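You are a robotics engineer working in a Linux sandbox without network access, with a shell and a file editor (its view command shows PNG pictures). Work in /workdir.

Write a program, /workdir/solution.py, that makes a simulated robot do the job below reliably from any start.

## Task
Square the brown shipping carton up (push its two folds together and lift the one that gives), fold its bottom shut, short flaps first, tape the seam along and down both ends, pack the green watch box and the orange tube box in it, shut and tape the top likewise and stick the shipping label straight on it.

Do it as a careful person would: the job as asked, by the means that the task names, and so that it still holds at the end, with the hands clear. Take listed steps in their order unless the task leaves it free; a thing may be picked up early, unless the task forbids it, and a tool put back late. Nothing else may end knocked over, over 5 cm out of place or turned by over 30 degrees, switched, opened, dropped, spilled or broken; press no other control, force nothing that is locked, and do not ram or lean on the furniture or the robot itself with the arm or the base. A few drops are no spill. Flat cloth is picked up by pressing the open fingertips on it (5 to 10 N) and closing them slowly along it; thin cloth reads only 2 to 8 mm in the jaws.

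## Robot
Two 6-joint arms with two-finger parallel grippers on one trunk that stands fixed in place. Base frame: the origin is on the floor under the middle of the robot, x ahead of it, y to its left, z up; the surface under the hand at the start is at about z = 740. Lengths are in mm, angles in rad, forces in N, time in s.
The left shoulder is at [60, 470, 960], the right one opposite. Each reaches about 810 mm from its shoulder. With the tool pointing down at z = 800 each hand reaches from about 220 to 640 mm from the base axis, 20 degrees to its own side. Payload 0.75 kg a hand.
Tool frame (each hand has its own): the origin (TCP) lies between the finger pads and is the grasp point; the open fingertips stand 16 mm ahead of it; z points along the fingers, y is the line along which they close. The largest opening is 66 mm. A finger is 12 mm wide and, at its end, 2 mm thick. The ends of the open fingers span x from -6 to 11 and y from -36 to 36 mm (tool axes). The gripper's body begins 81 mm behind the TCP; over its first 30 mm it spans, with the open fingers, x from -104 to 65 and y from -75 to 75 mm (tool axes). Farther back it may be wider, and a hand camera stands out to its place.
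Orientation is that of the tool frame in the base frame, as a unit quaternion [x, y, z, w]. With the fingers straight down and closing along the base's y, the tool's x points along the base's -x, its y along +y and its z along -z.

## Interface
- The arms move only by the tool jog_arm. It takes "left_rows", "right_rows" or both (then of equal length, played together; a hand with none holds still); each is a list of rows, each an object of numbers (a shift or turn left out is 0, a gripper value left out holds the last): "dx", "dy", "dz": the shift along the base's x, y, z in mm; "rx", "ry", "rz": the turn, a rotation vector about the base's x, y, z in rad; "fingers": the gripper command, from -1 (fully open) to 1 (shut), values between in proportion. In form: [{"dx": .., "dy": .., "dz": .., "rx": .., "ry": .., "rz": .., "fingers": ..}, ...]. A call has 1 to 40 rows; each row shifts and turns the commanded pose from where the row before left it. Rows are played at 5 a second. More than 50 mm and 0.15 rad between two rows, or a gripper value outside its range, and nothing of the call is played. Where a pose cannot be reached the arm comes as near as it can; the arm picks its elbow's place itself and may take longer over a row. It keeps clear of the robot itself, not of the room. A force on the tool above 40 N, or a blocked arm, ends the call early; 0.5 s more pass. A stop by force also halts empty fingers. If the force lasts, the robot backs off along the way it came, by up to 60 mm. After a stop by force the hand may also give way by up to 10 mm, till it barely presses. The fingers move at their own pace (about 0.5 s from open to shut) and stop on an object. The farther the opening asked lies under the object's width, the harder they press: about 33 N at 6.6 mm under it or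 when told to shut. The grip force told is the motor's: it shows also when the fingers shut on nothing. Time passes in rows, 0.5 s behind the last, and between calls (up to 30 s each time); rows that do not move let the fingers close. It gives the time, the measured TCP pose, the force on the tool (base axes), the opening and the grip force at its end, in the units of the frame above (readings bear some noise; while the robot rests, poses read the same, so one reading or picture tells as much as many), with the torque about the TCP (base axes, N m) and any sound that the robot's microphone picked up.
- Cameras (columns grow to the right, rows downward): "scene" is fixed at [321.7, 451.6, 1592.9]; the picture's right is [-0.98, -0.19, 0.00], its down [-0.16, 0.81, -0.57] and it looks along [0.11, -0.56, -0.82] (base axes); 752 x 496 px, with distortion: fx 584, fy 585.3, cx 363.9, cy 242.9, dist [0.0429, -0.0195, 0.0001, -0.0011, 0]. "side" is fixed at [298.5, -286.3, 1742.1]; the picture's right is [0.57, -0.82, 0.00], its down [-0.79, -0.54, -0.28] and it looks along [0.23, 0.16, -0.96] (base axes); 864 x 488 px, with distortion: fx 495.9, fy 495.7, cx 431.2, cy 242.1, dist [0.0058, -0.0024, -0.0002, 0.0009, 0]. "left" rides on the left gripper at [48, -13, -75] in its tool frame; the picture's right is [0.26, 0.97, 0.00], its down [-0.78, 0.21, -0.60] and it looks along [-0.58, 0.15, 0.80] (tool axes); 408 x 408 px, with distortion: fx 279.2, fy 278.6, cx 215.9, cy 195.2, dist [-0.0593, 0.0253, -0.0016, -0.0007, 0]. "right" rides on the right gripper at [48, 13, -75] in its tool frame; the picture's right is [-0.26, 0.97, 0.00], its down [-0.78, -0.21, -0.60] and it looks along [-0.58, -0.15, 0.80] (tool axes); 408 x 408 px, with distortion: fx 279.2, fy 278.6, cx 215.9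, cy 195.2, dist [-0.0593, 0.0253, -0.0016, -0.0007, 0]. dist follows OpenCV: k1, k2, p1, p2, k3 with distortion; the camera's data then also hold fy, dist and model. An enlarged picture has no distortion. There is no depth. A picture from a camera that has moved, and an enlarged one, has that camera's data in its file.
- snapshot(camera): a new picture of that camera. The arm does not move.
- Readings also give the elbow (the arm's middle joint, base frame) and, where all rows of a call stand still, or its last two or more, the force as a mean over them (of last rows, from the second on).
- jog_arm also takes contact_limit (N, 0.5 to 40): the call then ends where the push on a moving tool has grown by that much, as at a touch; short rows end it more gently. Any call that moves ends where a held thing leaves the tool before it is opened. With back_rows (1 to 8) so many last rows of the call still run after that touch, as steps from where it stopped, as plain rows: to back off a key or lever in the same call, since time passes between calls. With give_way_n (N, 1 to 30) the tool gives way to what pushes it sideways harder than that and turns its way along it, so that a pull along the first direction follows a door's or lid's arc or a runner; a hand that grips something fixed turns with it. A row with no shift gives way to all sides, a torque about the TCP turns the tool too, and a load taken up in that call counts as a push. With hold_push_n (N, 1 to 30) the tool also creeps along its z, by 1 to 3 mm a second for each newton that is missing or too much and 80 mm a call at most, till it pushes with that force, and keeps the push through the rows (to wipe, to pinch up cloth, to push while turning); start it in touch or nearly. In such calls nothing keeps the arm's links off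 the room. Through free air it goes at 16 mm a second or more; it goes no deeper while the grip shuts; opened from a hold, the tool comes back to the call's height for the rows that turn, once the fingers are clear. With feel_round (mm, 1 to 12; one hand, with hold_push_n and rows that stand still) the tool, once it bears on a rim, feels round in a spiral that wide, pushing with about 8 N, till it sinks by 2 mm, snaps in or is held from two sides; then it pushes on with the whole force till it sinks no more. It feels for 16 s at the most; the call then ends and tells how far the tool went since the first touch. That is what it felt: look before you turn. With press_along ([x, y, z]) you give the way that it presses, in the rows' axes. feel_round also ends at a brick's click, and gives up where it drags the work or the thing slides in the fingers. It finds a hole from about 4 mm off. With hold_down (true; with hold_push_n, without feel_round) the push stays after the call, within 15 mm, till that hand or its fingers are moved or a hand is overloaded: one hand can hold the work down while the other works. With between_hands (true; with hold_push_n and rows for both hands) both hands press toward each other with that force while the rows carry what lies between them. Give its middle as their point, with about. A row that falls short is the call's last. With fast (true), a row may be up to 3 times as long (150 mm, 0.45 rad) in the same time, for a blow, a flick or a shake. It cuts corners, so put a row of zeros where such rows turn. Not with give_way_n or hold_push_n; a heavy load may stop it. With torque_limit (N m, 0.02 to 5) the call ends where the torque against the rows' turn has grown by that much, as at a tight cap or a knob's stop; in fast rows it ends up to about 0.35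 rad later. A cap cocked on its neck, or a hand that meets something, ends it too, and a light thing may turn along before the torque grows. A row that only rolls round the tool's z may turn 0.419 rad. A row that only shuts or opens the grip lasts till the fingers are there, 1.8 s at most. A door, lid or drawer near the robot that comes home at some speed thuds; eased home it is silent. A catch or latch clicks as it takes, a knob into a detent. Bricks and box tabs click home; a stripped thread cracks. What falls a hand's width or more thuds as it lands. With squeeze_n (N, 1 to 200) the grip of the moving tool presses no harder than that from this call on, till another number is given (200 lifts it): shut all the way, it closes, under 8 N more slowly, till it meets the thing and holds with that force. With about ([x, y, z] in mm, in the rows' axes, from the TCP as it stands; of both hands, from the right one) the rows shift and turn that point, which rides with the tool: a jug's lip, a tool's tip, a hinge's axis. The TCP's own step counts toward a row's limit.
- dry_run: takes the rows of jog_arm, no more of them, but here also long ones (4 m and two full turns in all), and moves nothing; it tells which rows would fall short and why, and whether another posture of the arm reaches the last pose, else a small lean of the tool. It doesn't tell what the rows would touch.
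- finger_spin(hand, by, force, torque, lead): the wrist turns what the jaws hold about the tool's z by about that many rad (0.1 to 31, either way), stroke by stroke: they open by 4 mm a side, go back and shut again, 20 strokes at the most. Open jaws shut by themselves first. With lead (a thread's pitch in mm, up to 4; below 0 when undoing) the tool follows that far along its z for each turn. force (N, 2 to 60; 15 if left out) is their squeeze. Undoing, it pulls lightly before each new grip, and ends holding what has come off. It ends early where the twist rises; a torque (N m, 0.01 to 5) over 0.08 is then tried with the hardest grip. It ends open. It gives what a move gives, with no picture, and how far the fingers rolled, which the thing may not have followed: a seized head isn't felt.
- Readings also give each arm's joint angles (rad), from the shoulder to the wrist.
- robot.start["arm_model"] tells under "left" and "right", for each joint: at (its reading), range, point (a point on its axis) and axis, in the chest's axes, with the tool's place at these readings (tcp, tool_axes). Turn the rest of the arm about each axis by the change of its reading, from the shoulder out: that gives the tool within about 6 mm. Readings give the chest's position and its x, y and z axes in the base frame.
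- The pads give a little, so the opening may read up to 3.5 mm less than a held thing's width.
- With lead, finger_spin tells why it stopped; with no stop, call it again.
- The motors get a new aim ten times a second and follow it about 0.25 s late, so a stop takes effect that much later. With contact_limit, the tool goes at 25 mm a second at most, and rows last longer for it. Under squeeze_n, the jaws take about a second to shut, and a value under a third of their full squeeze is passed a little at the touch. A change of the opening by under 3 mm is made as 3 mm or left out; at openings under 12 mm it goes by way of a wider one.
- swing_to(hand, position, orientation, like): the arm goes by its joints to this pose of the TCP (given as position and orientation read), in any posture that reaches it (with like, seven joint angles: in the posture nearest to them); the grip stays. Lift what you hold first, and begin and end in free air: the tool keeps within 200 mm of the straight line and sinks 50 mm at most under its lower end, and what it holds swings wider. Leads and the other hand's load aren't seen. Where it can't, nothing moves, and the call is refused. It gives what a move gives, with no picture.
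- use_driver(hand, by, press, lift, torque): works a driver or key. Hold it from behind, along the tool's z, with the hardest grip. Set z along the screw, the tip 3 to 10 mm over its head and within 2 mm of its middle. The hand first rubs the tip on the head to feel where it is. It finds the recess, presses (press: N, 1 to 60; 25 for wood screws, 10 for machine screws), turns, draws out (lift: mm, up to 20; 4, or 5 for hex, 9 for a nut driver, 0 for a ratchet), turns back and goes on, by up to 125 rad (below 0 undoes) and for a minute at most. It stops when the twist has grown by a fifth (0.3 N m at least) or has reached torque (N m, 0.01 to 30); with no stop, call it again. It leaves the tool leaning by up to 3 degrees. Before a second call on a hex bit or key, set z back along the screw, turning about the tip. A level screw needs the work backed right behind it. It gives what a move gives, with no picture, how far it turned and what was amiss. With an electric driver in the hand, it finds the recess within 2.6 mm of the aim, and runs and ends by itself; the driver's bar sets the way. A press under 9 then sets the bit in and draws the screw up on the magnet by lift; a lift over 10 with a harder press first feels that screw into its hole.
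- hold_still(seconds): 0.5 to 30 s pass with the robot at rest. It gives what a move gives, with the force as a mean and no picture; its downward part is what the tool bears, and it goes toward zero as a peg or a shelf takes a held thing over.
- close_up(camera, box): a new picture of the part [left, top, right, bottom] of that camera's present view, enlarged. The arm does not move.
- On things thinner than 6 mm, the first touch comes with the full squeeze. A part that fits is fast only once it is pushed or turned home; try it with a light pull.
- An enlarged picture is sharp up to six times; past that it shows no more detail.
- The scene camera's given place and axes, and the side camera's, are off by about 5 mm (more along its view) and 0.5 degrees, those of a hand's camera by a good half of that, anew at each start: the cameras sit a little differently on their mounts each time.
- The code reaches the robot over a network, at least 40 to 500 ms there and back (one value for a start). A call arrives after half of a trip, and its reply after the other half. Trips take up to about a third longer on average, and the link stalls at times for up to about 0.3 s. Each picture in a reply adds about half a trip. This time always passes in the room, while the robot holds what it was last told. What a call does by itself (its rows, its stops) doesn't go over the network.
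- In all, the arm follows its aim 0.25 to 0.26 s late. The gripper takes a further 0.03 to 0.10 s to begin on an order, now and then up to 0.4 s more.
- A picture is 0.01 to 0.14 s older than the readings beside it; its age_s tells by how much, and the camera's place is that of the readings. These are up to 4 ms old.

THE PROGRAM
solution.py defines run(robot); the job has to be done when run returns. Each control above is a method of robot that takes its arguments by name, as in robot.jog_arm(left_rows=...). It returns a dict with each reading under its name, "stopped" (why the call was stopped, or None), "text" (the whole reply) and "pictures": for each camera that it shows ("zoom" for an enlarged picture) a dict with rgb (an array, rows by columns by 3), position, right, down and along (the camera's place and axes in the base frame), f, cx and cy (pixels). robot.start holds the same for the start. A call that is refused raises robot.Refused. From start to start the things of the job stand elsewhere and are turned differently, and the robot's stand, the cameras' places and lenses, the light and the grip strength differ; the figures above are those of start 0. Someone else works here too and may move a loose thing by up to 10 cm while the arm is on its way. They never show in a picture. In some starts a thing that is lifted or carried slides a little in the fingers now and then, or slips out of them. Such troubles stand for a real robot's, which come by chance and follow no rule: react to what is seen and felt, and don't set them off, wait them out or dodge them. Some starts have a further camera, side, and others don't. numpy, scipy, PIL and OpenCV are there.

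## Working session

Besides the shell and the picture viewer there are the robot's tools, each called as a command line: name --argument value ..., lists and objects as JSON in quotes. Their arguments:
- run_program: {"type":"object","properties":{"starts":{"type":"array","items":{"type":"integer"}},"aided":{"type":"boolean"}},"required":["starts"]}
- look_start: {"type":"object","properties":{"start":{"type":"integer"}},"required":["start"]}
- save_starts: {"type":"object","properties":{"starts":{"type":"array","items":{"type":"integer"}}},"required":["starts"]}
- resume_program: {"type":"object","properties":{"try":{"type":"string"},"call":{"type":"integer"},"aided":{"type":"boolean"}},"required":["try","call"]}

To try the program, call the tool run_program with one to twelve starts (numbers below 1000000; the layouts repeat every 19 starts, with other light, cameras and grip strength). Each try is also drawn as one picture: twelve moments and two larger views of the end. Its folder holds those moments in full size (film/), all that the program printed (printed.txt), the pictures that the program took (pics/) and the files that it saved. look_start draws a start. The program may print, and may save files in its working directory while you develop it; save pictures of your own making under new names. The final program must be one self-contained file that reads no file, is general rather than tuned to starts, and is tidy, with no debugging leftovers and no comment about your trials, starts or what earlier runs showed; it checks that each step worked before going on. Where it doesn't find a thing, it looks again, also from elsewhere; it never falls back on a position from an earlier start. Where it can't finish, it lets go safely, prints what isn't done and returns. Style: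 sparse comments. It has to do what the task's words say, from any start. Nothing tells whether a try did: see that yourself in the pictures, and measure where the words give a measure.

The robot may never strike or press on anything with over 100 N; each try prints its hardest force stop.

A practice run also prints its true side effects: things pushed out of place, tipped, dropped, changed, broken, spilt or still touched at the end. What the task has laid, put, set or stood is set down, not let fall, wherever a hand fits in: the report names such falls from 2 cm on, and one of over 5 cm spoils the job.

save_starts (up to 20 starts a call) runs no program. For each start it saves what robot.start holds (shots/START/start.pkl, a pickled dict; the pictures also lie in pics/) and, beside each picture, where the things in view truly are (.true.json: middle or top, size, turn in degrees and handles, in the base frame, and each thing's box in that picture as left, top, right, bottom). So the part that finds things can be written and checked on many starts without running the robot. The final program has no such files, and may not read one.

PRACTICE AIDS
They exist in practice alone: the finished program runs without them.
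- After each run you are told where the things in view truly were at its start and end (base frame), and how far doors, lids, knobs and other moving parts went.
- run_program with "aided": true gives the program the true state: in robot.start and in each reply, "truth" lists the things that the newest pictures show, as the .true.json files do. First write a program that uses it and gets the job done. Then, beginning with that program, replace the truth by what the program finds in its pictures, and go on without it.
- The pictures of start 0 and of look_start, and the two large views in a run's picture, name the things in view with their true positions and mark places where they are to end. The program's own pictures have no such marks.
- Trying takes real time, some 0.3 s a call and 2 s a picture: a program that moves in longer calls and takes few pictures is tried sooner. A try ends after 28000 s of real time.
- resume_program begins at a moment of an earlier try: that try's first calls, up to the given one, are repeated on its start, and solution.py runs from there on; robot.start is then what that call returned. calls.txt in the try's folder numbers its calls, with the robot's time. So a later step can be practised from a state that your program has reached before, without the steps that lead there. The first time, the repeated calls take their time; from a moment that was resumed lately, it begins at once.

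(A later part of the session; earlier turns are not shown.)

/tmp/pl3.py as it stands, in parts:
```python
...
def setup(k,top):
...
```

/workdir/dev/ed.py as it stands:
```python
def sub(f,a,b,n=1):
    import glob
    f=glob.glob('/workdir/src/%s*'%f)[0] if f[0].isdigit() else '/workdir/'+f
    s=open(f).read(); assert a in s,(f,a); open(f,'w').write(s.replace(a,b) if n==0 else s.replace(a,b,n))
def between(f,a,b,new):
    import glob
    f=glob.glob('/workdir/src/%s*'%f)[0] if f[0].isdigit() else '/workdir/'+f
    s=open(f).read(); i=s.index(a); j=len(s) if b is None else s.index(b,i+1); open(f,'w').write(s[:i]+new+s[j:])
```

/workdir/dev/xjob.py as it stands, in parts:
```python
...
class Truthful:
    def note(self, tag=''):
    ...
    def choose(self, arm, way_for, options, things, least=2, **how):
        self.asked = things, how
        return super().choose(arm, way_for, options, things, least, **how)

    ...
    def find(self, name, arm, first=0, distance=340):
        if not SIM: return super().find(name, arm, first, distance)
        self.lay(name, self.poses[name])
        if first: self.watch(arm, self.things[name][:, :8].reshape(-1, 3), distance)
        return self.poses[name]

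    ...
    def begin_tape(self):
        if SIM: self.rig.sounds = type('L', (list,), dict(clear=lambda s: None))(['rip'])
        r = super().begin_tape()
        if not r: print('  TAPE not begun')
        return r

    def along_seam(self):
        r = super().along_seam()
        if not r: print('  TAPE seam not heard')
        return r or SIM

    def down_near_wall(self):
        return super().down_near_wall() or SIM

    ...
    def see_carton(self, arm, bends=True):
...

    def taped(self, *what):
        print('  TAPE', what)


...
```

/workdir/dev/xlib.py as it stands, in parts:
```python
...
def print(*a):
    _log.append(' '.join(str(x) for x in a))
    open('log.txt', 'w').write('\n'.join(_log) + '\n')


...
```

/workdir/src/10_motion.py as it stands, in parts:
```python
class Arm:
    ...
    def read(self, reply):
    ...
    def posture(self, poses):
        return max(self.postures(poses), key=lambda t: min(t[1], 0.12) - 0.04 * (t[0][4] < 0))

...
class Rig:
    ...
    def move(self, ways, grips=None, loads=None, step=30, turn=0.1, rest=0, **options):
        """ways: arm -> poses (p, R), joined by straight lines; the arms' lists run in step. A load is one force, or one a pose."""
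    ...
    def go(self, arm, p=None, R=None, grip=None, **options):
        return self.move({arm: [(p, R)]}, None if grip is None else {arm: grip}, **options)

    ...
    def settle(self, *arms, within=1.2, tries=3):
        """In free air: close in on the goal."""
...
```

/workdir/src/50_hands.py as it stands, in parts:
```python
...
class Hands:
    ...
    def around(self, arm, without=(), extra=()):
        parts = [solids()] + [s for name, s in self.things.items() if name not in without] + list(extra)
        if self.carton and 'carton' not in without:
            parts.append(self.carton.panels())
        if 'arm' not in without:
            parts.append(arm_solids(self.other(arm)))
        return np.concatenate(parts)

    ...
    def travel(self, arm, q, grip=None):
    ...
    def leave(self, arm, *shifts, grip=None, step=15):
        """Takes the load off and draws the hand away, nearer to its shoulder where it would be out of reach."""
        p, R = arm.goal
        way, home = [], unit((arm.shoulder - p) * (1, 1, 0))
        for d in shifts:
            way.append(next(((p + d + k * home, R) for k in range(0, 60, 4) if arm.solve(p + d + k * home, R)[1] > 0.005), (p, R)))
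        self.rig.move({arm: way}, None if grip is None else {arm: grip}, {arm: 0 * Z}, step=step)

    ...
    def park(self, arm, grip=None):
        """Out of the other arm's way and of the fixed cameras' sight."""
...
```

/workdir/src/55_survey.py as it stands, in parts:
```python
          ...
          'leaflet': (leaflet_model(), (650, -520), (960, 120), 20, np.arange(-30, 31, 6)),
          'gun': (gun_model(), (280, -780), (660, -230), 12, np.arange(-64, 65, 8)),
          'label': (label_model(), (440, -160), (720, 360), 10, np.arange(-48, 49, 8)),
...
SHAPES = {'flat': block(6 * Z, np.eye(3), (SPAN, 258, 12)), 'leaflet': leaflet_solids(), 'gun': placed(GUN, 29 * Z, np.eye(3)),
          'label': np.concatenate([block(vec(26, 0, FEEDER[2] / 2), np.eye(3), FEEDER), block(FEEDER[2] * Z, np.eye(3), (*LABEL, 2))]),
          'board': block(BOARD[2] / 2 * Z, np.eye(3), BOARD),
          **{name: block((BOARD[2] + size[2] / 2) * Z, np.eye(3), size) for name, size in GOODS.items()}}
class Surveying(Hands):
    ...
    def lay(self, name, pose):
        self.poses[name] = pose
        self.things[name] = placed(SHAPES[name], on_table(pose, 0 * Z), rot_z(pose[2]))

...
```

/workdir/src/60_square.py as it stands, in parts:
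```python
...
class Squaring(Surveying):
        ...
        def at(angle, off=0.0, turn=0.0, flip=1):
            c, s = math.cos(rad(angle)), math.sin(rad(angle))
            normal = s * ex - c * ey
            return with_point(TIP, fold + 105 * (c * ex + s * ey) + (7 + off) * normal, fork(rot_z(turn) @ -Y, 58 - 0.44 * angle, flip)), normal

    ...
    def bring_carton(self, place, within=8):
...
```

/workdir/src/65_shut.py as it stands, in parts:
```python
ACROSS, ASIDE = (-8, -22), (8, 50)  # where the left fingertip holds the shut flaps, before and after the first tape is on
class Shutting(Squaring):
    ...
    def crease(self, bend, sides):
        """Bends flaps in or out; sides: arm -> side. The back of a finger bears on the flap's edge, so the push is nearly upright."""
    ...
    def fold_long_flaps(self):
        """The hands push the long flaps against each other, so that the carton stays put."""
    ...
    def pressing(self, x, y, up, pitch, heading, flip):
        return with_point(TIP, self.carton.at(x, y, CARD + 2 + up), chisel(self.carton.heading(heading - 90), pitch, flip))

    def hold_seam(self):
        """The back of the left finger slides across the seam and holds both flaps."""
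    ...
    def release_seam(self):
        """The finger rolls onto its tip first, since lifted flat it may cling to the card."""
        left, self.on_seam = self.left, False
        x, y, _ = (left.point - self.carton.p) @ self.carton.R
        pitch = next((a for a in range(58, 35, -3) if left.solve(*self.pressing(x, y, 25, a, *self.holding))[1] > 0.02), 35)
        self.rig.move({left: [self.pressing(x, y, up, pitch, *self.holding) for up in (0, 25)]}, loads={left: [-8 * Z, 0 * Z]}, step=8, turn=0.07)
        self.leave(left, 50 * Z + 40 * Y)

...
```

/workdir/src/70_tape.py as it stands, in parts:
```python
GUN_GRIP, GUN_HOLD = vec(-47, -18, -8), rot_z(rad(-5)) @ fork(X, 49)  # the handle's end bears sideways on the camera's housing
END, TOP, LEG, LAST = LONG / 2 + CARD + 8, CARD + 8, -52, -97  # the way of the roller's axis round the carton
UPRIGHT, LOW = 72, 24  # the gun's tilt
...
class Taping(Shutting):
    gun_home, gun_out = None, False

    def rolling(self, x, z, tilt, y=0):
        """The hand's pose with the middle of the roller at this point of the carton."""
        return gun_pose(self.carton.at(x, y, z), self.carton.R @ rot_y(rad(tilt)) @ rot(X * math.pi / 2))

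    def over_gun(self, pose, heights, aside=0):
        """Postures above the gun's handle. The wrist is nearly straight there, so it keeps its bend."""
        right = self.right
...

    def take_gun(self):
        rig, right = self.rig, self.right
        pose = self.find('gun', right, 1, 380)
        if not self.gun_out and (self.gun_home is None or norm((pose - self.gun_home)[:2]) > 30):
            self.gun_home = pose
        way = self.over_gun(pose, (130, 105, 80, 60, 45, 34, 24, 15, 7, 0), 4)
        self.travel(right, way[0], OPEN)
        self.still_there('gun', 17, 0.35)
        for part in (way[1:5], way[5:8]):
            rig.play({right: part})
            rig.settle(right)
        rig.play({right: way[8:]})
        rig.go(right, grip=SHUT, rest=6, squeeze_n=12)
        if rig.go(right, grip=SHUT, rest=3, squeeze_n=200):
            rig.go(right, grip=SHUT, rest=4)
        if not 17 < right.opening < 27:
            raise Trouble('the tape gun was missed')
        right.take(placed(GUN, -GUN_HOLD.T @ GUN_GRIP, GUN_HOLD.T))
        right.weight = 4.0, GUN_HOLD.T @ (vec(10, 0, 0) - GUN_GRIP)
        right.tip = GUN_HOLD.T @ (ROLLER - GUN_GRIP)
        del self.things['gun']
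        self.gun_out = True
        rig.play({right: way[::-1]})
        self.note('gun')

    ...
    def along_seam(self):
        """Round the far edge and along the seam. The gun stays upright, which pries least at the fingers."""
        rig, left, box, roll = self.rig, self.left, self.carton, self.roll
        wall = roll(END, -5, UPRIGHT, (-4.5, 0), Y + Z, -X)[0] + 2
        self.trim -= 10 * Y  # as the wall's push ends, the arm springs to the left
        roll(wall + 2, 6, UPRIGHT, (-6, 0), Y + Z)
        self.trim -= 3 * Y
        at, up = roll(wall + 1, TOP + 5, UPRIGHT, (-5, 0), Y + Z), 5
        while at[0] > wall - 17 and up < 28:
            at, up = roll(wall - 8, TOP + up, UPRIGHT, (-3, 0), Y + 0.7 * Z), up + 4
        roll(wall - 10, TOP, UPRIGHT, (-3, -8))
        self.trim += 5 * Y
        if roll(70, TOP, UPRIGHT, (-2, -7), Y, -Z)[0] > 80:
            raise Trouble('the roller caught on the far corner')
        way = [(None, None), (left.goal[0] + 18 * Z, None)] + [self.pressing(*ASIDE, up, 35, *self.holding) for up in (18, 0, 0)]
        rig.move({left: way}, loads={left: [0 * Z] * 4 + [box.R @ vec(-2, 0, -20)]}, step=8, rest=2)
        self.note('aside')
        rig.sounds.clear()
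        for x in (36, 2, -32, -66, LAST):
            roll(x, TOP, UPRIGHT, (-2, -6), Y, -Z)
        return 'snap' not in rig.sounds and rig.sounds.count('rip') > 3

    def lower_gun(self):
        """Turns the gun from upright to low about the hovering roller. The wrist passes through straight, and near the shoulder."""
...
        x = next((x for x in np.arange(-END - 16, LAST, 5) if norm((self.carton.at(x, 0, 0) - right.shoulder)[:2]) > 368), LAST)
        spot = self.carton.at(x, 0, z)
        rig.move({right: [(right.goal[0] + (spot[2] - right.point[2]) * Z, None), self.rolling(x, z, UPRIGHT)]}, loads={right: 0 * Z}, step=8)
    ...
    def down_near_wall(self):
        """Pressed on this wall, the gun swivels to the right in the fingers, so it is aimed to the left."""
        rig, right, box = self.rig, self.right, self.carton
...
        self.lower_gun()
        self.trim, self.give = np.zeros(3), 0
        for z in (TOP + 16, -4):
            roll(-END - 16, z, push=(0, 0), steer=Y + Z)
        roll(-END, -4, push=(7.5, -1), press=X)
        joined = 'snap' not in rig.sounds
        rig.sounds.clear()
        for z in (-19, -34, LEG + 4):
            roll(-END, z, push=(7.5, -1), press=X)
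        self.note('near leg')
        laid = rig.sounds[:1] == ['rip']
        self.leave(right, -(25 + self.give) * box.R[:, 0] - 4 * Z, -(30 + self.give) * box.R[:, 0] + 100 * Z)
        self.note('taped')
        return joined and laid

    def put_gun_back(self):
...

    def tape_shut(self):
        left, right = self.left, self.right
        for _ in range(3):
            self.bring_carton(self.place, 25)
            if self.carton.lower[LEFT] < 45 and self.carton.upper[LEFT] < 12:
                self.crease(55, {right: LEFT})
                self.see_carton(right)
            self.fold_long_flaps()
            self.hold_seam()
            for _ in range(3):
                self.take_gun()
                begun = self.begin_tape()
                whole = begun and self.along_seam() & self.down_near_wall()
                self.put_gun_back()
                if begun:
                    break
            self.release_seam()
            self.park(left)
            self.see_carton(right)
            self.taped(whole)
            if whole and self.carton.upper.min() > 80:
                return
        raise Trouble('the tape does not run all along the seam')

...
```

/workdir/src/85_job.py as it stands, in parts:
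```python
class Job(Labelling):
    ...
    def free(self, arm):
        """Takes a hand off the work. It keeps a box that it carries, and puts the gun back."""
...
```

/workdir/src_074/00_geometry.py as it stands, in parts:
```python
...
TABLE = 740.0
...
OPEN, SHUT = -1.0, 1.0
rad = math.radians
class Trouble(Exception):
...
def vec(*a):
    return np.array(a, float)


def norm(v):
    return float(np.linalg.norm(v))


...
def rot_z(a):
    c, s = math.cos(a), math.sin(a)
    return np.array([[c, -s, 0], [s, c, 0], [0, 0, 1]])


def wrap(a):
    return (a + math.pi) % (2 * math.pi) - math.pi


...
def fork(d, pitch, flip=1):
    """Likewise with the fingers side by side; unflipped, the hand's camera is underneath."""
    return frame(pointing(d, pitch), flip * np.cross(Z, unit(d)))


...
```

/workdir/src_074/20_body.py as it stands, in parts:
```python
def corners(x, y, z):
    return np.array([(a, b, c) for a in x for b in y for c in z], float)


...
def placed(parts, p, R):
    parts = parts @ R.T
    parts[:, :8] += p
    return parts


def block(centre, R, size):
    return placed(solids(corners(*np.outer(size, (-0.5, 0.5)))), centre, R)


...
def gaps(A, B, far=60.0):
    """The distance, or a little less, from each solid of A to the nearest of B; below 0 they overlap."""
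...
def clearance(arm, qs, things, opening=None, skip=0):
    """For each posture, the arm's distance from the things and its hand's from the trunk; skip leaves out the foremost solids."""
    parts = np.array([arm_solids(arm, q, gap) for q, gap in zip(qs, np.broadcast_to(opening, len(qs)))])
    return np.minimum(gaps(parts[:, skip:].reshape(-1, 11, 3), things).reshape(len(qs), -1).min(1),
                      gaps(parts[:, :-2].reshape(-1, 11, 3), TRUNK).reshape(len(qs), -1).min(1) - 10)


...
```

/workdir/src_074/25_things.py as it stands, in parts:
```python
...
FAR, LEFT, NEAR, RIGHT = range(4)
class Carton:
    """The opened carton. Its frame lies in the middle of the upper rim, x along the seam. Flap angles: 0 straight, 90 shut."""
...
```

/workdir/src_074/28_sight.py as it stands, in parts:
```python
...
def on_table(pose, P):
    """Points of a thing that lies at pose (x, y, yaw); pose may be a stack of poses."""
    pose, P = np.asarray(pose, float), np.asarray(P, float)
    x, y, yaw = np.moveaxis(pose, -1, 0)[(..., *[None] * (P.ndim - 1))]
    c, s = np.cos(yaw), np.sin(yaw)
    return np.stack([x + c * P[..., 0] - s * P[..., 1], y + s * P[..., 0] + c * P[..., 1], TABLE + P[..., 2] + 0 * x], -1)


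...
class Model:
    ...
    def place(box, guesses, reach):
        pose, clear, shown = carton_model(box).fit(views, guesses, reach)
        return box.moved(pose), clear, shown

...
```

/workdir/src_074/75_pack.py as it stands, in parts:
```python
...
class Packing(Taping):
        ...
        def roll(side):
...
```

View /workdir/runs/078_start61/film.png

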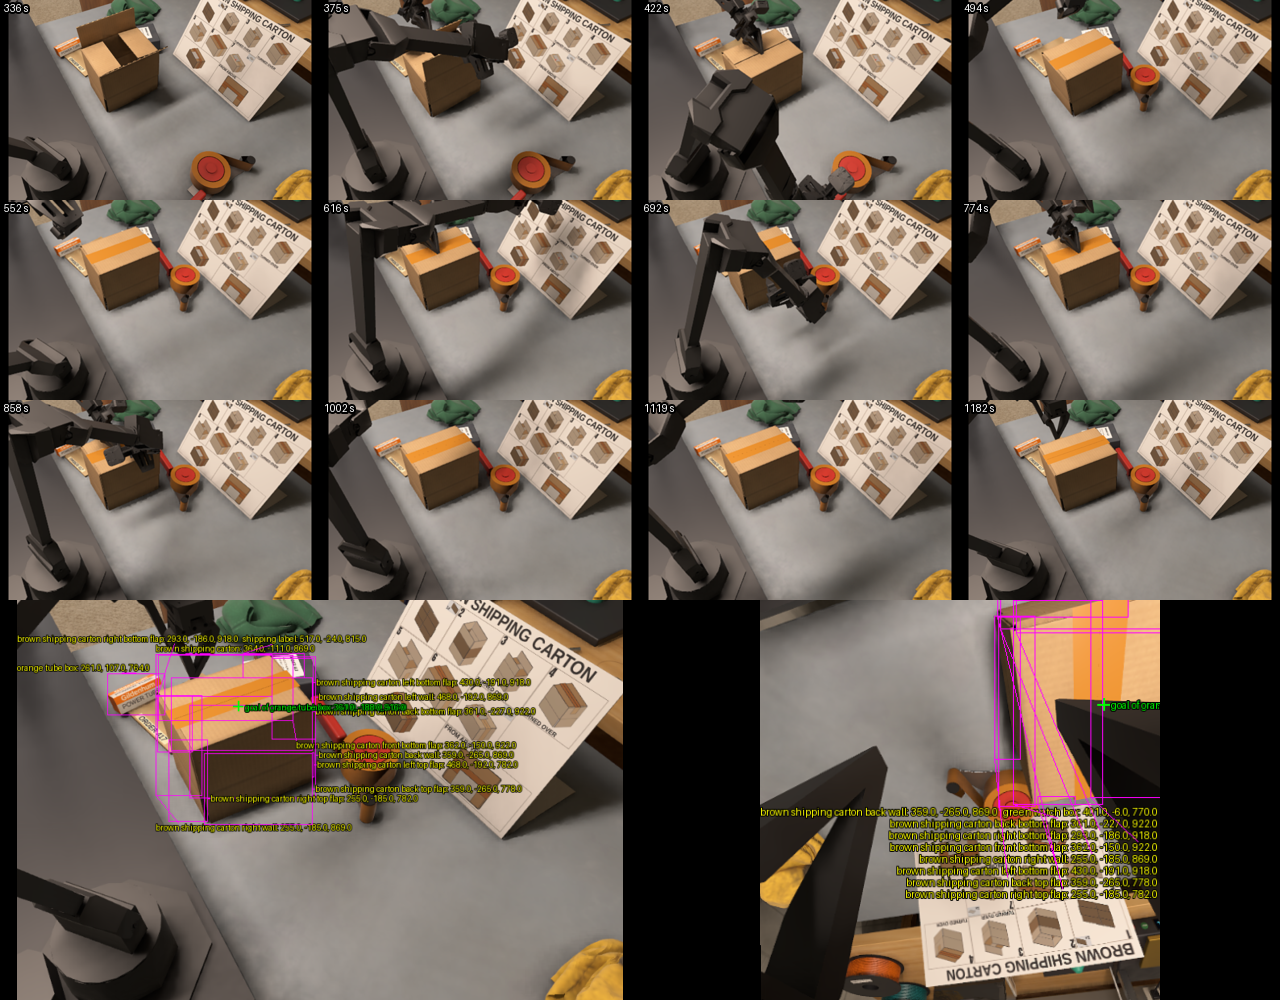

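```bash
cd /workdir && cat > /tmp/pl4.py <<'E'
exec(open('/tmp/pl3.py').read().split("if __name__")[0])
job,home=setup(4,922); l=job.left
things=np.concatenate([s for name, s in job.things.items() if name not in ('table', 'flat')])
for top in (922,848):
  for x in (370,385,400):
    row=[]
    for y,yaw in ((-180,-6),(-195,-3),(-205,0),(-205,5)):
        job.carton=Carton(vec(x,y,top),rot_z(rad(yaw)))
        best=max(l.posture([job.pressing(px,py,up,35,h,f) for px,py in (ASIDE,ACROSS) for up in (0,20)])[1] for h in (12,25,0) for f in (1,-1))
        row.append('room %.2f d %d gap %d |'%(best,norm((job.carton.at(LAST,0,0)-job.right.shoulder)[:2]),gaps(block(vec(x,y, TABLE + 50), job.carton.R, (217, 157, 90)), things)[0]))
    print(top,x,*row)
E
python3 /tmp/pl4.py; for r in runs/075_start{58,59,62,65,67,61}; do grep -E "^(== (4|11) |folded|palm|seen)" $r/log.txt | awk '/^== (4|11) /{print p; f=1} /^seen/{p=$0} /^palm/&&f{print; f=0}' | sed -E 's/^(\w+).*op [0-9. ]+ /\1 /' | cut -c1-90; done
```

```text
922 370 room 0.28 d 368 gap 20 | room 0.20 d 351 gap 39 | room 0.11 d 340 gap 49 | room 0.10 d 333 gap 42 |
922 385 room 0.24 d 377 gap 23 | room 0.11 d 361 gap 39 | room 0.06 d 349 gap 44 | room 0.05 d 343 gap 38 |
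922 400 room 0.14 d 386 gap 25 | room 0.10 d 370 gap 35 | room 0.01 d 359 gap 40 | room -0.02 d 353 gap 33 |
848 370 room 0.20 d 368 gap 20 | room 0.14 d 351 gap 39 | room 0.08 d 340 gap 49 | room 0.05 d 333 gap 42 |
848 385 room 0.18 d 377 gap 23 | room 0.12 d 361 gap 39 | room 0.07 d 349 gap 44 | room 0.01 d 343 gap 38 |
848 400 room 0.13 d 386 gap 25 | room 0.06 d 370 gap 35 | room -0.01 d 359 gap 40 | room 0.02 d 353 gap 33 |
seen [380 -99 922] yaw 2 tilt 0 skew 3 [ 88  -1  93 -41] [0 1 0 1]
palm [ 382 -109  922] yaw 3 tilt 0 skew 1 [91 87 91 90] [0 1 0 0]
seen [369 -97 848] yaw -1 tilt 0 skew -1 [ 92 -33  88 -36] [90 90 90 90]
palm [370 -98 848] yaw -1 tilt 0 skew -1 [93 87 92 90] [90 90 90 90]
seen [401 -94 922] yaw 3 tilt 0 skew 3 [ 92  -1  94 -42] [0 1 0 1]
palm [ 403 -104  922] yaw 4 tilt 0 skew 2 [92 87 93 90] [0 2 0 0]
seen [ 393 -101  848] yaw -2 tilt 0 skew -1 [ 88 -32  91 -34] [90 90 90 90]
palm [ 392 -102  848] yaw -1 tilt 0 skew -1 [90 87 91 90] [90 90 90 90]
seen [370 -99 922] yaw 1 tilt 0 skew 3 [ 92  -1  93 -42] [0 1 0 1]
palm [ 369 -116  922] yaw 5 tilt 0 skew 0 [92 88 91 90] [0 1 0 0]
seen [ 366 -101  848] yaw -1 tilt 0 skew -0 [ 88 -32  86 -35] [90 90 90 90]
palm [ 366 -101  848] yaw -1 tilt 0 skew -0 [90 87 90 90] [90 90 90 90]
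seen [ 375 -126  922] yaw 1 tilt 0 skew 3 [ 89  -1  93 -38] [0 1 0 1]
palm [ 375 -148  922] yaw 2 tilt 0 skew 0 [90 88 90 90] [ 0 -1  0  1]
seen [ 361 -137  848] yaw 0 tilt 0 skew -0 [ 86 -33  87 -35] [90 90 90 90]
palm [ 361 -138  848] yaw 1 tilt 0 skew -0 [90 86 90 90] [90 90 90 90]
seen [371 -93 922] yaw 4 tilt 0 skew 3 [ 91  -1  94 -43] [0 1 0 1]
palm [ 373 -109  922] yaw 7 tilt 0 skew 2 [91 88 92 90] [0 1 0 0]
seen [ 364 -103  848] yaw -2 tilt 0 skew -2 [ 85 -32  85 -36] [90 90 90 90]
palm [ 362 -107  848] yaw 0 tilt 0 skew -1 [90 87 90 90] [90 90 90 90]
seen [ 368 -190  922] yaw 2 tilt 0 skew 3 [ 87  -1  88 -42] [0 1 0 1]
palm [ 370 -203  922] yaw 4 tilt 0 skew -0 [90 88 90 90] [ 0  3  0 -1]
```

```bash
cd /workdir && sed -n '/def turn_over/,/^    def [a-z_]*(self.*):$/p' src/75_pack.py | head -40; grep -n "gun_model" -A14 src/28_sight.py | head -30; python3 - <<'E'
exec(open('dev/ed.py').read())
between('70','    def take_gun(self):','        self.travel(right, way[0], OPEN)','''    def to_gun(self, pose):
        """The way down to the gun's handle, if it is free."""
        with contextlib.suppress(Trouble):
            way = self.over_gun(pose, (130, 105, 80, 60, 45, 34, 24, 15, 7, 0), 4)
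            if not self.gun_out or abs(pose[2]) < 0.8 and clearance(self.right, way, self.around(self.right, ('gun', 'table')), 66).min() > 8:
                return way
        return None

    def slide_gun(self, pose):
        """Takes a gun that lies awkwardly from above and slides it towards its place."""
        rig, right, ts = self.rig, self.right, np.linspace(0, 1, 9)
        right.tip, things = np.zeros(3), self.around(right, ('gun', 'table'))
        paths = [pose + np.outer(ts, (x - pose[0], y - pose[1], wrap(-pose[2]))) + np.outer(np.sin(math.pi * ts), bulge)
                 for x, y in ((520, -440), (460, -440), (520, -520)) for bulge in corners((0, -70, 70), (0, -70), (0, -0.7, 0.7))]
        paths.sort(key=lambda path: -sum(min(15, gaps(placed(SHAPES['gun'], on_table(p, 0 * Z), rot_z(p[2])), things).min()) for p in path))

        def slide(k, x, pitch, flip):
            way = [(on_table(p, vec(x, GUN_GRIP[1], 28)), fork(rot_z(p[2])[:, 0], pitch, flip)) for p in paths[k]]
            return [(way[0][0] + 80 * Z, way[0][1])] + way

        options = [(k, x, pitch, flip) for k in range(0, 12, 2) for x in (-52, -100) for pitch in (85, 105, 65, 125) for flip in (1, -1)]
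        option, way, q = self.choose(right, slide, options, things, opening=55, enough=12)
        self.travel(right, q, -0.7)
        rig.settle(right)
        rig.move({right: way[1:2]}, step=10)
        rig.go(right, grip=SHUT, rest=6, squeeze_n=12)
        rig.go(right, grip=SHUT, rest=3, squeeze_n=200)
        if 17 < right.opening < 27:
            rig.move({right: [(p + 4 * Z, R) for p, R in way[2:]]}, step=15, turn=0.08)
            self.lay('gun', paths[option[0]][-1])
        rig.go(right, grip=-0.7, rest=4)
        self.leave(right, 90 * Z)

    def take_gun(self):
        rig, right = self.rig, self.right
        pose = self.find('gun', right, 1, 380)
        if not self.gun_out and (self.gun_home is None or norm((pose - self.gun_home)[:2]) > 30):
            self.gun_home = pose
        if self.to_gun(pose) is None:
            self.slide_gun(pose)
        way = self.to_gun(self.poses['gun'])
        if way is None:
            raise Trouble('the tape gun is out of reach')
''')
sub('70',"""            self.lay('gun', paths[option[0]][-1])
        rig.go(right, grip=-0.7, rest=4)
        self.leave(right, 90 * Z)
""","""            self.lay('gun', paths[option[0]][-1])
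        rig.go(right, grip=-0.7, rest=4)
        self.leave(right, 90 * Z)
        self.find('gun', right, 1, 380)
""")
sub('70',"""        for x in (36, 2, -32, -66, LAST):
            roll(x, TOP, UPRIGHT, (-2, -6), Y, -Z)
        return 'snap' not in rig.sounds and rig.sounds.count('rip') > 3

    def lower_gun(self):
        \"\"\"Turns the gun from upright to low about the hovering roller. The wrist passes through straight, and near the shoulder.\"\"\"
        rig, right, z = self.rig, self.right, TOP + 20
        x = next((x for x in np.arange(-END - 16, LAST, 5) if norm((self.carton.at(x, 0, 0) - right.shoulder)[:2]) > 368), LAST)
""","""        turn = next((x for x in np.arange(-END - 16, -30, 4) if norm((box.at(x, 0, 0) - self.right.shoulder)[:2]) > 368), -30)
        for x in np.linspace(70, max(turn, LAST), 6)[1:]:
            roll(x, TOP, UPRIGHT, (-2, -6), Y, -Z)
        self.lower_gun(turn)
        for x in np.linspace(turn, LAST, 3) if turn > LAST + 8 else ():
            roll(x, TOP, LOW, (-2, -6), Y, -Z)
        return 'snap' not in rig.sounds and rig.sounds.count('rip') > 3

    def lower_gun(self, x):
        \"\"\"Turns the gun from upright to low about the hovering roller. The wrist passes through straight, and near the shoulder.\"\"\"
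        rig, right, z = self.rig, self.right, TOP + 20
""")
sub('70',"""        rig.settle(right)
        self.note('after')""","""        rig.settle(right)
        self.trim, self.give = np.zeros(3), 0
        self.note('after')""")
sub('70',"""        self.lower_gun()
        self.trim, self.give = np.zeros(3), 0
        for z in (TOP + 16, -4):
            roll(-END - 16, z, push=(0, 0), steer=Y + Z)
""","""        for z in (TOP + 16, -4):
            roll(-END - 16, z, push=(0, 0), steer=Y + Z)
        self.give = 0
""")
between('70','    def tape_shut(self):','    def taped(','''    def stow_gun(self):
        if self.gun_out:
            self.take_gun()
            self.put_gun_back()

    def run_tape(self):
        left, right = self.left, self.right
        self.stow_gun()
        self.bring_carton(self.place, 25)
        if self.carton.lower[LEFT] < 45 and self.carton.upper[LEFT] < 12:
            self.crease(55, {right: LEFT})
            self.see_carton(right)
        self.fold_long_flaps()
        self.hold_seam()
        for _ in range(3):
            self.take_gun()
            begun = self.begin_tape()
            self.sealed = begun and self.along_seam() & self.down_near_wall()
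            self.taped(self.sealed)
            self.put_gun_back()
            if begun:
                break
        self.release_seam()
        self.park(left)
        self.see_carton(right)

    def tape_shut(self):
        for _ in range(3):
            if not self.sealed:
                self.run_tape()
            sealed, self.sealed = self.sealed, False
            if sealed and self.carton.upper.min() > 80:
                return
        raise Trouble('the tape does not run all along the seam')

''')
sub('70',"gun_home, gun_out = None, False","gun_home, gun_out, sealed = None, False, False")
sub('55',"(280, -780), (660, -230), 12, np.arange(-64, 65, 8))","(280, -780), (720, -170), 12, np.arange(-176, 181, 8))")
E
```

```text
    def turn_over(self):
        x, y, yaw = self.place
        if self.carton and self.carton.lower[LEFT] < 45:
            self.quarter_roll(self.carton.p, self.carton.R, True)
            self.carton = None
        if not self.carton:
            self.quarter_roll(vec(x, y, 0), rot_z(yaw), False)
            del self.things['bulk']
            self.carton = Carton(vec(x, y, TABLE + HEIGHT + 2), rot_z(yaw), 0, (0, 0, 0, 0), (90, 90, 90, 90))
            self.note('turned')
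        self.park(self.left)
        self.see_carton(self.right)

    def grips(self, name, tilts):
187:def gun_model():
188-    handle, hub = solids(corners((-153, -27), (-27.5, -8), (13, 44))), (37, 9.5, 53.5)
189-    return Model([(circle(*hub, 24, 18)[:, :3], {'red': 2, 'else': -1}), (circle(*hub, 47, 18)[:, :3], {'orange': 1, 'else': -0.5}),
190-                  (grid((-148, -60), (-23, -12), 44, 8), {'red': 2, 'else': -1})],
191-                 np.vstack([circle(*hub, 54, 30), circle(*hub, 37, 20), block_edges(handle)]), handle)
192-
193-
194-def label_model(z=FEEDER[2]):
195-    """On its dark feeder, or higher up on the carton."""
196-    x, y = np.outer(LABEL / 2, (-1, 1))
197-    round_it = (corners(range(-25, 80, 8), (-52, -45, 45, 52), (z,)), {'dark': 2, 'else': -1}) if z == FEEDER[2] else (ring(x * 1.15, y * 1.2, z)[:, :3], {'brown': 1, 'else': -0.5})
198-    return Model([(grid(x * 0.9, y * 0.9, z, 12), {'white': 1.5, 'else': -0.5}), round_it], ring(x, y, z, 5))
199-
200-
201-def board_model():
```

```bash
cd /workdir; wc -l src/*.py; cat src/70_tape.py
```

```text
   121 src/00_geometry.py
   322 src/10_motion.py
   136 src/20_body.py
    75 src/25_things.py
   268 src/28_sight.py
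   153 src/30_flat.py
   109 src/50_hands.py
   191 src/55_survey.py
   327 src/60_square.py
   155 src/65_shut.py
   237 src/70_tape.py
   242 src/75_pack.py
   100 src/80_label.py
    61 src/85_job.py
    13 src/90_run.py
  2510 total


GUN_GRIP, GUN_HOLD = vec(-47, -18, -8), rot_z(rad(-5)) @ fork(X, 49)  # the handle's end bears sideways on the camera's housing
END, TOP, LEG, LAST = LONG / 2 + CARD + 8, CARD + 8, -52, -97  # the way of the roller's axis round the carton
UPRIGHT, LOW = 72, 24  # the gun's tilt


def gun_pose(roller, G):
    return roller + G @ (GUN_GRIP - ROLLER), G @ GUN_HOLD


class Taping(Shutting):
    gun_home, gun_out, sealed = None, False, False

    def rolling(self, x, z, tilt, y=0):
        """The hand's pose with the middle of the roller at this point of the carton."""
        return gun_pose(self.carton.at(x, y, z), self.carton.R @ rot_y(rad(tilt)) @ rot(X * math.pi / 2))

    def over_gun(self, pose, heights, aside=0):
        """Postures above the gun's handle. The wrist is nearly straight there, so it keeps its bend."""
        right = self.right
        p, R = gun_pose(on_table(pose, ROLLER + vec(0, aside, 29)), rot_z(pose[2]))
        grip = p, rot_z(-aside / 100) @ R
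        q, room = max((right.solve(*grip, vec(0, 0.3, 2, 0.5 * s, 0.5 * s, 0)) for s in (-1, 1)), key=lambda t: min(t[1], 0.1))
        if room < 0:
            raise Trouble('the tape gun is out of reach')
        return [right.reaching(q, grip[0] + up * Z) for up in heights]

    def to_gun(self, pose):
        """The way down to the gun's handle, if it is free."""
        with contextlib.suppress(Trouble):
            way = self.over_gun(pose, (130, 105, 80, 60, 45, 34, 24, 15, 7, 0), 4)
            if not self.gun_out or abs(pose[2]) < 0.8 and clearance(self.right, way, self.around(self.right, ('gun', 'table')), 66).min() > 8:
                return way
        return None

    def slide_gun(self, pose):
        """Takes a gun that lies awkwardly from above and slides it towards its place."""
        rig, right, ts = self.rig, self.right, np.linspace(0, 1, 9)
        right.tip, things = np.zeros(3), self.around(right, ('gun', 'table'))
        paths = [pose + np.outer(ts, (x - pose[0], y - pose[1], wrap(-pose[2]))) + np.outer(np.sin(math.pi * ts), bulge)
                 for x, y in ((520, -440), (460, -440), (520, -520)) for bulge in corners((0, -70, 70), (0, -70), (0, -0.7, 0.7))]
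        paths.sort(key=lambda path: -sum(min(15, gaps(placed(SHAPES['gun'], on_table(p, 0 * Z), rot_z(p[2])), things).min()) for p in path))

        def slide(k, x, pitch, flip):
            way = [(on_table(p, vec(x, GUN_GRIP[1], 28)), fork(rot_z(p[2])[:, 0], pitch, flip)) for p in paths[k]]
            return [(way[0][0] + 80 * Z, way[0][1])] + way

        options = [(k, x, pitch, flip) for k in range(0, 12, 2) for x in (-52, -100) for pitch in (85, 105, 65, 125) for flip in (1, -1)]
        option, way, q = self.choose(right, slide, options, things, opening=55, enough=12)
        self.travel(right, q, -0.7)
        rig.settle(right)
        rig.move({right: way[1:2]}, step=10)
        rig.go(right, grip=SHUT, rest=6, squeeze_n=12)
        rig.go(right, grip=SHUT, rest=3, squeeze_n=200)
        if 17 < right.opening < 27:
            rig.move({right: [(p + 4 * Z, R) for p, R in way[2:]]}, step=15, turn=0.08)
            self.lay('gun', paths[option[0]][-1])
        rig.go(right, grip=-0.7, rest=4)
        self.leave(right, 90 * Z)
        self.find('gun', right, 1, 380)

    def take_gun(self):
        rig, right = self.rig, self.right
        pose = self.find('gun', right, 1, 380)
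        if not self.gun_out and (self.gun_home is None or norm((pose - self.gun_home)[:2]) > 30):
            self.gun_home = pose
        if self.to_gun(pose) is None:
            self.slide_gun(pose)
        way = self.to_gun(self.poses['gun'])
        if way is None:
            raise Trouble('the tape gun is out of reach')
        self.travel(right, way[0], OPEN)
        self.still_there('gun', 17, 0.35)
        for part in (way[1:5], way[5:8]):
            rig.play({right: part})
            rig.settle(right)
        rig.play({right: way[8:]})
        rig.go(right, grip=SHUT, rest=6, squeeze_n=12)
        if rig.go(right, grip=SHUT, rest=3, squeeze_n=200):
            rig.go(right, grip=SHUT, rest=4)
        if not 17 < right.opening < 27:
            raise Trouble('the tape gun was missed')
        right.take(placed(GUN, -GUN_HOLD.T @ GUN_GRIP, GUN_HOLD.T))
        right.weight = 4.0, GUN_HOLD.T @ (vec(10, 0, 0) - GUN_GRIP)
        right.tip = GUN_HOLD.T @ (ROLLER - GUN_GRIP)
        del self.things['gun']
        self.gun_out = True
        rig.play({right: way[::-1]})
        self.note('gun')

    def roll(self, x, z, tilt, push, steer=Y, press=0 * X, y=0, **options):
        """Tells where the roller has got to. The way is trimmed by the hand's lag along the steered axes, and by the gun's play along the pressed one."""
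        right, box, aim = self.right, self.carton, vec(x, y, z)
        p, R = self.rolling(x, z, tilt, y)
        for _ in range(3):
            give = self.give
            if self.rig.move({right: [(p + box.R @ (self.trim * steer + give * press), R)]}, loads={right: box.R @ vec(push[0], 0, push[1])}, step=6, turn=0.05, **options):
                raise Trouble('the tape gun was held up')
            at = (right.point - box.p) @ box.R
            self.trim = np.clip(self.trim + 0.7 * (aim - at), -25, 25) * steer
            self.give = np.clip((at - aim) @ press + 3, 0, 30)
            self.note('%d %d %d' % (x, z, tilt))
            if self.give < give + 4 or x == LAST:
                break
        return at

    def begin_tape(self):
        """Up the far wall. The tape is heard to come off the roll if it has taken."""
        rig, left, right, box = self.rig, self.left, self.right, self.carton
        self.trim, self.give = np.zeros(3), 0
        self.travel(right, right.solve(*self.rolling(END + 28, LEG - 10, 80), vec(0.8, 0.3, 1.5, 1, 1, 1.5))[0])
        rig.settle(right)
        rig.move({left: [(None, None)]}, loads={left: box.R @ vec(4, 0, -23)})
        self.note('ready')
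        self.roll(END, LEG, 80, (-4.5, 0), Y + Z, -X, rest=3)
        rig.sounds.clear()
        for z, tilt in ((-36, 78), (-20, 75)):
            self.roll(END, z, tilt, (-4.5, 0), Y + Z, -X)
        if rig.sounds[-1:] == ['rip']:
            return True
        self.leave(right, (20 + self.give) * box.R[:, 0], 35 * box.R[:, 0] + 100 * Z)
        return False

    def along_seam(self):
        """Round the far edge and along the seam. The gun stays upright, which pries least at the fingers."""
        rig, left, box, roll = self.rig, self.left, self.carton, self.roll
        wall = roll(END, -5, UPRIGHT, (-4.5, 0), Y + Z, -X)[0] + 2
        self.trim -= 10 * Y  # as the wall's push ends, the arm springs to the left
        roll(wall + 2, 6, UPRIGHT, (-6, 0), Y + Z)
        self.trim -= 3 * Y
        at, up = roll(wall + 1, TOP + 5, UPRIGHT, (-5, 0), Y + Z), 5
        while at[0] > wall - 17 and up < 28:
            at, up = roll(wall - 8, TOP + up, UPRIGHT, (-3, 0), Y + 0.7 * Z), up + 4
        roll(wall - 10, TOP, UPRIGHT, (-3, -8))
        self.trim += 5 * Y
        if roll(70, TOP, UPRIGHT, (-2, -7), Y, -Z)[0] > 80:
            raise Trouble('the roller caught on the far corner')
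        way = [(None, None), (left.goal[0] + 18 * Z, None)] + [self.pressing(*ASIDE, up, 35, *self.holding) for up in (18, 0, 0)]
        rig.move({left: way}, loads={left: [0 * Z] * 4 + [box.R @ vec(-2, 0, -20)]}, step=8, rest=2)
        self.note('aside')
        rig.sounds.clear()
        turn = next((x for x in np.arange(-END - 16, -30, 4) if norm((box.at(x, 0, 0) - self.right.shoulder)[:2]) > 368), -30)
        for x in np.linspace(70, max(turn, LAST), 6)[1:]:
            roll(x, TOP, UPRIGHT, (-2, -6), Y, -Z)
        self.lower_gun(turn)
        for x in np.linspace(turn, LAST, 3) if turn > LAST + 8 else ():
            roll(x, TOP, LOW, (-2, -6), Y, -Z)
        return 'snap' not in rig.sounds and rig.sounds.count('rip') > 3

    def lower_gun(self, x):
        """Turns the gun from upright to low about the hovering roller. The wrist passes through straight, and near the shoulder."""
        rig, right, z = self.rig, self.right, TOP + 20
        spot = self.carton.at(x, 0, z)
        rig.move({right: [(right.goal[0] + (spot[2] - right.point[2]) * Z, None), self.rolling(x, z, UPRIGHT)]}, loads={right: 0 * Z}, step=8)
        q0 = right.goal_q
        q1 = right.solve(*self.rolling(x, z, LOW), q0 * (1, 1, 1, 1, -1, 1))[0]

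        def bent(angle):
            return right.reaching(q0 + (q1 - q0) * (q0[4] - angle) / (q0[4] - q1[4]), spot, right.tip)

        if (rig.play({right: [bent(a) for a in np.linspace(q0[4], 0.16, 12)]}) or rig.swing(right, bent(-0.16))
                or rig.play({right: [bent(a) for a in np.linspace(-0.16, q1[4], 14)]})):
            raise Trouble('the tape gun was held up')
        rig.settle(right)
        self.trim, self.give = np.zeros(3), 0
        self.note('after')

    def down_near_wall(self):
        """Pressed on this wall, the gun swivels to the right in the fingers, so it is aimed to the left."""
        rig, right, box = self.rig, self.right, self.carton
        roll = functools.partial(self.roll, tilt=LOW, y=8)
        for z in (TOP + 16, -4):
            roll(-END - 16, z, push=(0, 0), steer=Y + Z)
        self.give = 0
        roll(-END, -4, push=(7.5, -1), press=X)
        joined = 'snap' not in rig.sounds
        rig.sounds.clear()
        for z in (-19, -34, LEG + 4):
            roll(-END, z, push=(7.5, -1), press=X)
        self.note('near leg')
        laid = rig.sounds[:1] == ['rip']
        self.leave(right, -(25 + self.give) * box.R[:, 0] - 4 * Z, -(30 + self.give) * box.R[:, 0] + 100 * Z)
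        self.note('taped')
        return joined and laid

    def put_gun_back(self):
        rig, right = self.rig, self.right
        way = self.over_gun(self.gun_home, (130, 110, 90, 70, 52, 37, 25, 20, 15, 10, 5, 0))
        self.travel(right, way[0])
        rig.play({right: way[1:7]})
        rig.settle(right, within=3)
        right.let_go()
        rig.play({right: way[7:] + way[-1:] * 2})
        self.note('gun down')
        rig.go(right, grip=OPEN, rest=4)
        rig.play({right: way[::-1]})
        self.lay('gun', self.gun_home)
        self.gun_out = False

    def stow_gun(self):
        if self.gun_out:
            self.take_gun()
            self.put_gun_back()

    def run_tape(self):
        left, right = self.left, self.right
        self.stow_gun()
        self.bring_carton(self.place, 25)
        if self.carton.lower[LEFT] < 45 and self.carton.upper[LEFT] < 12:
            self.crease(55, {right: LEFT})
            self.see_carton(right)
        self.fold_long_flaps()
        self.hold_seam()
        for _ in range(3):
            self.take_gun()
            begun = self.begin_tape()
            self.sealed = begun and self.along_seam() & self.down_near_wall()
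            self.taped(self.sealed)
            self.put_gun_back()
            if begun:
                break
        self.release_seam()
        self.park(left)
        self.see_carton(right)

    def tape_shut(self):
        for _ in range(3):
            if not self.sealed:
                self.run_tape()
            sealed, self.sealed = self.sealed, False
            if sealed and self.carton.upper.min() > 80:
                return
        raise Trouble('the tape does not run all along the seam')

    def taped(self, *what):
        pass
```

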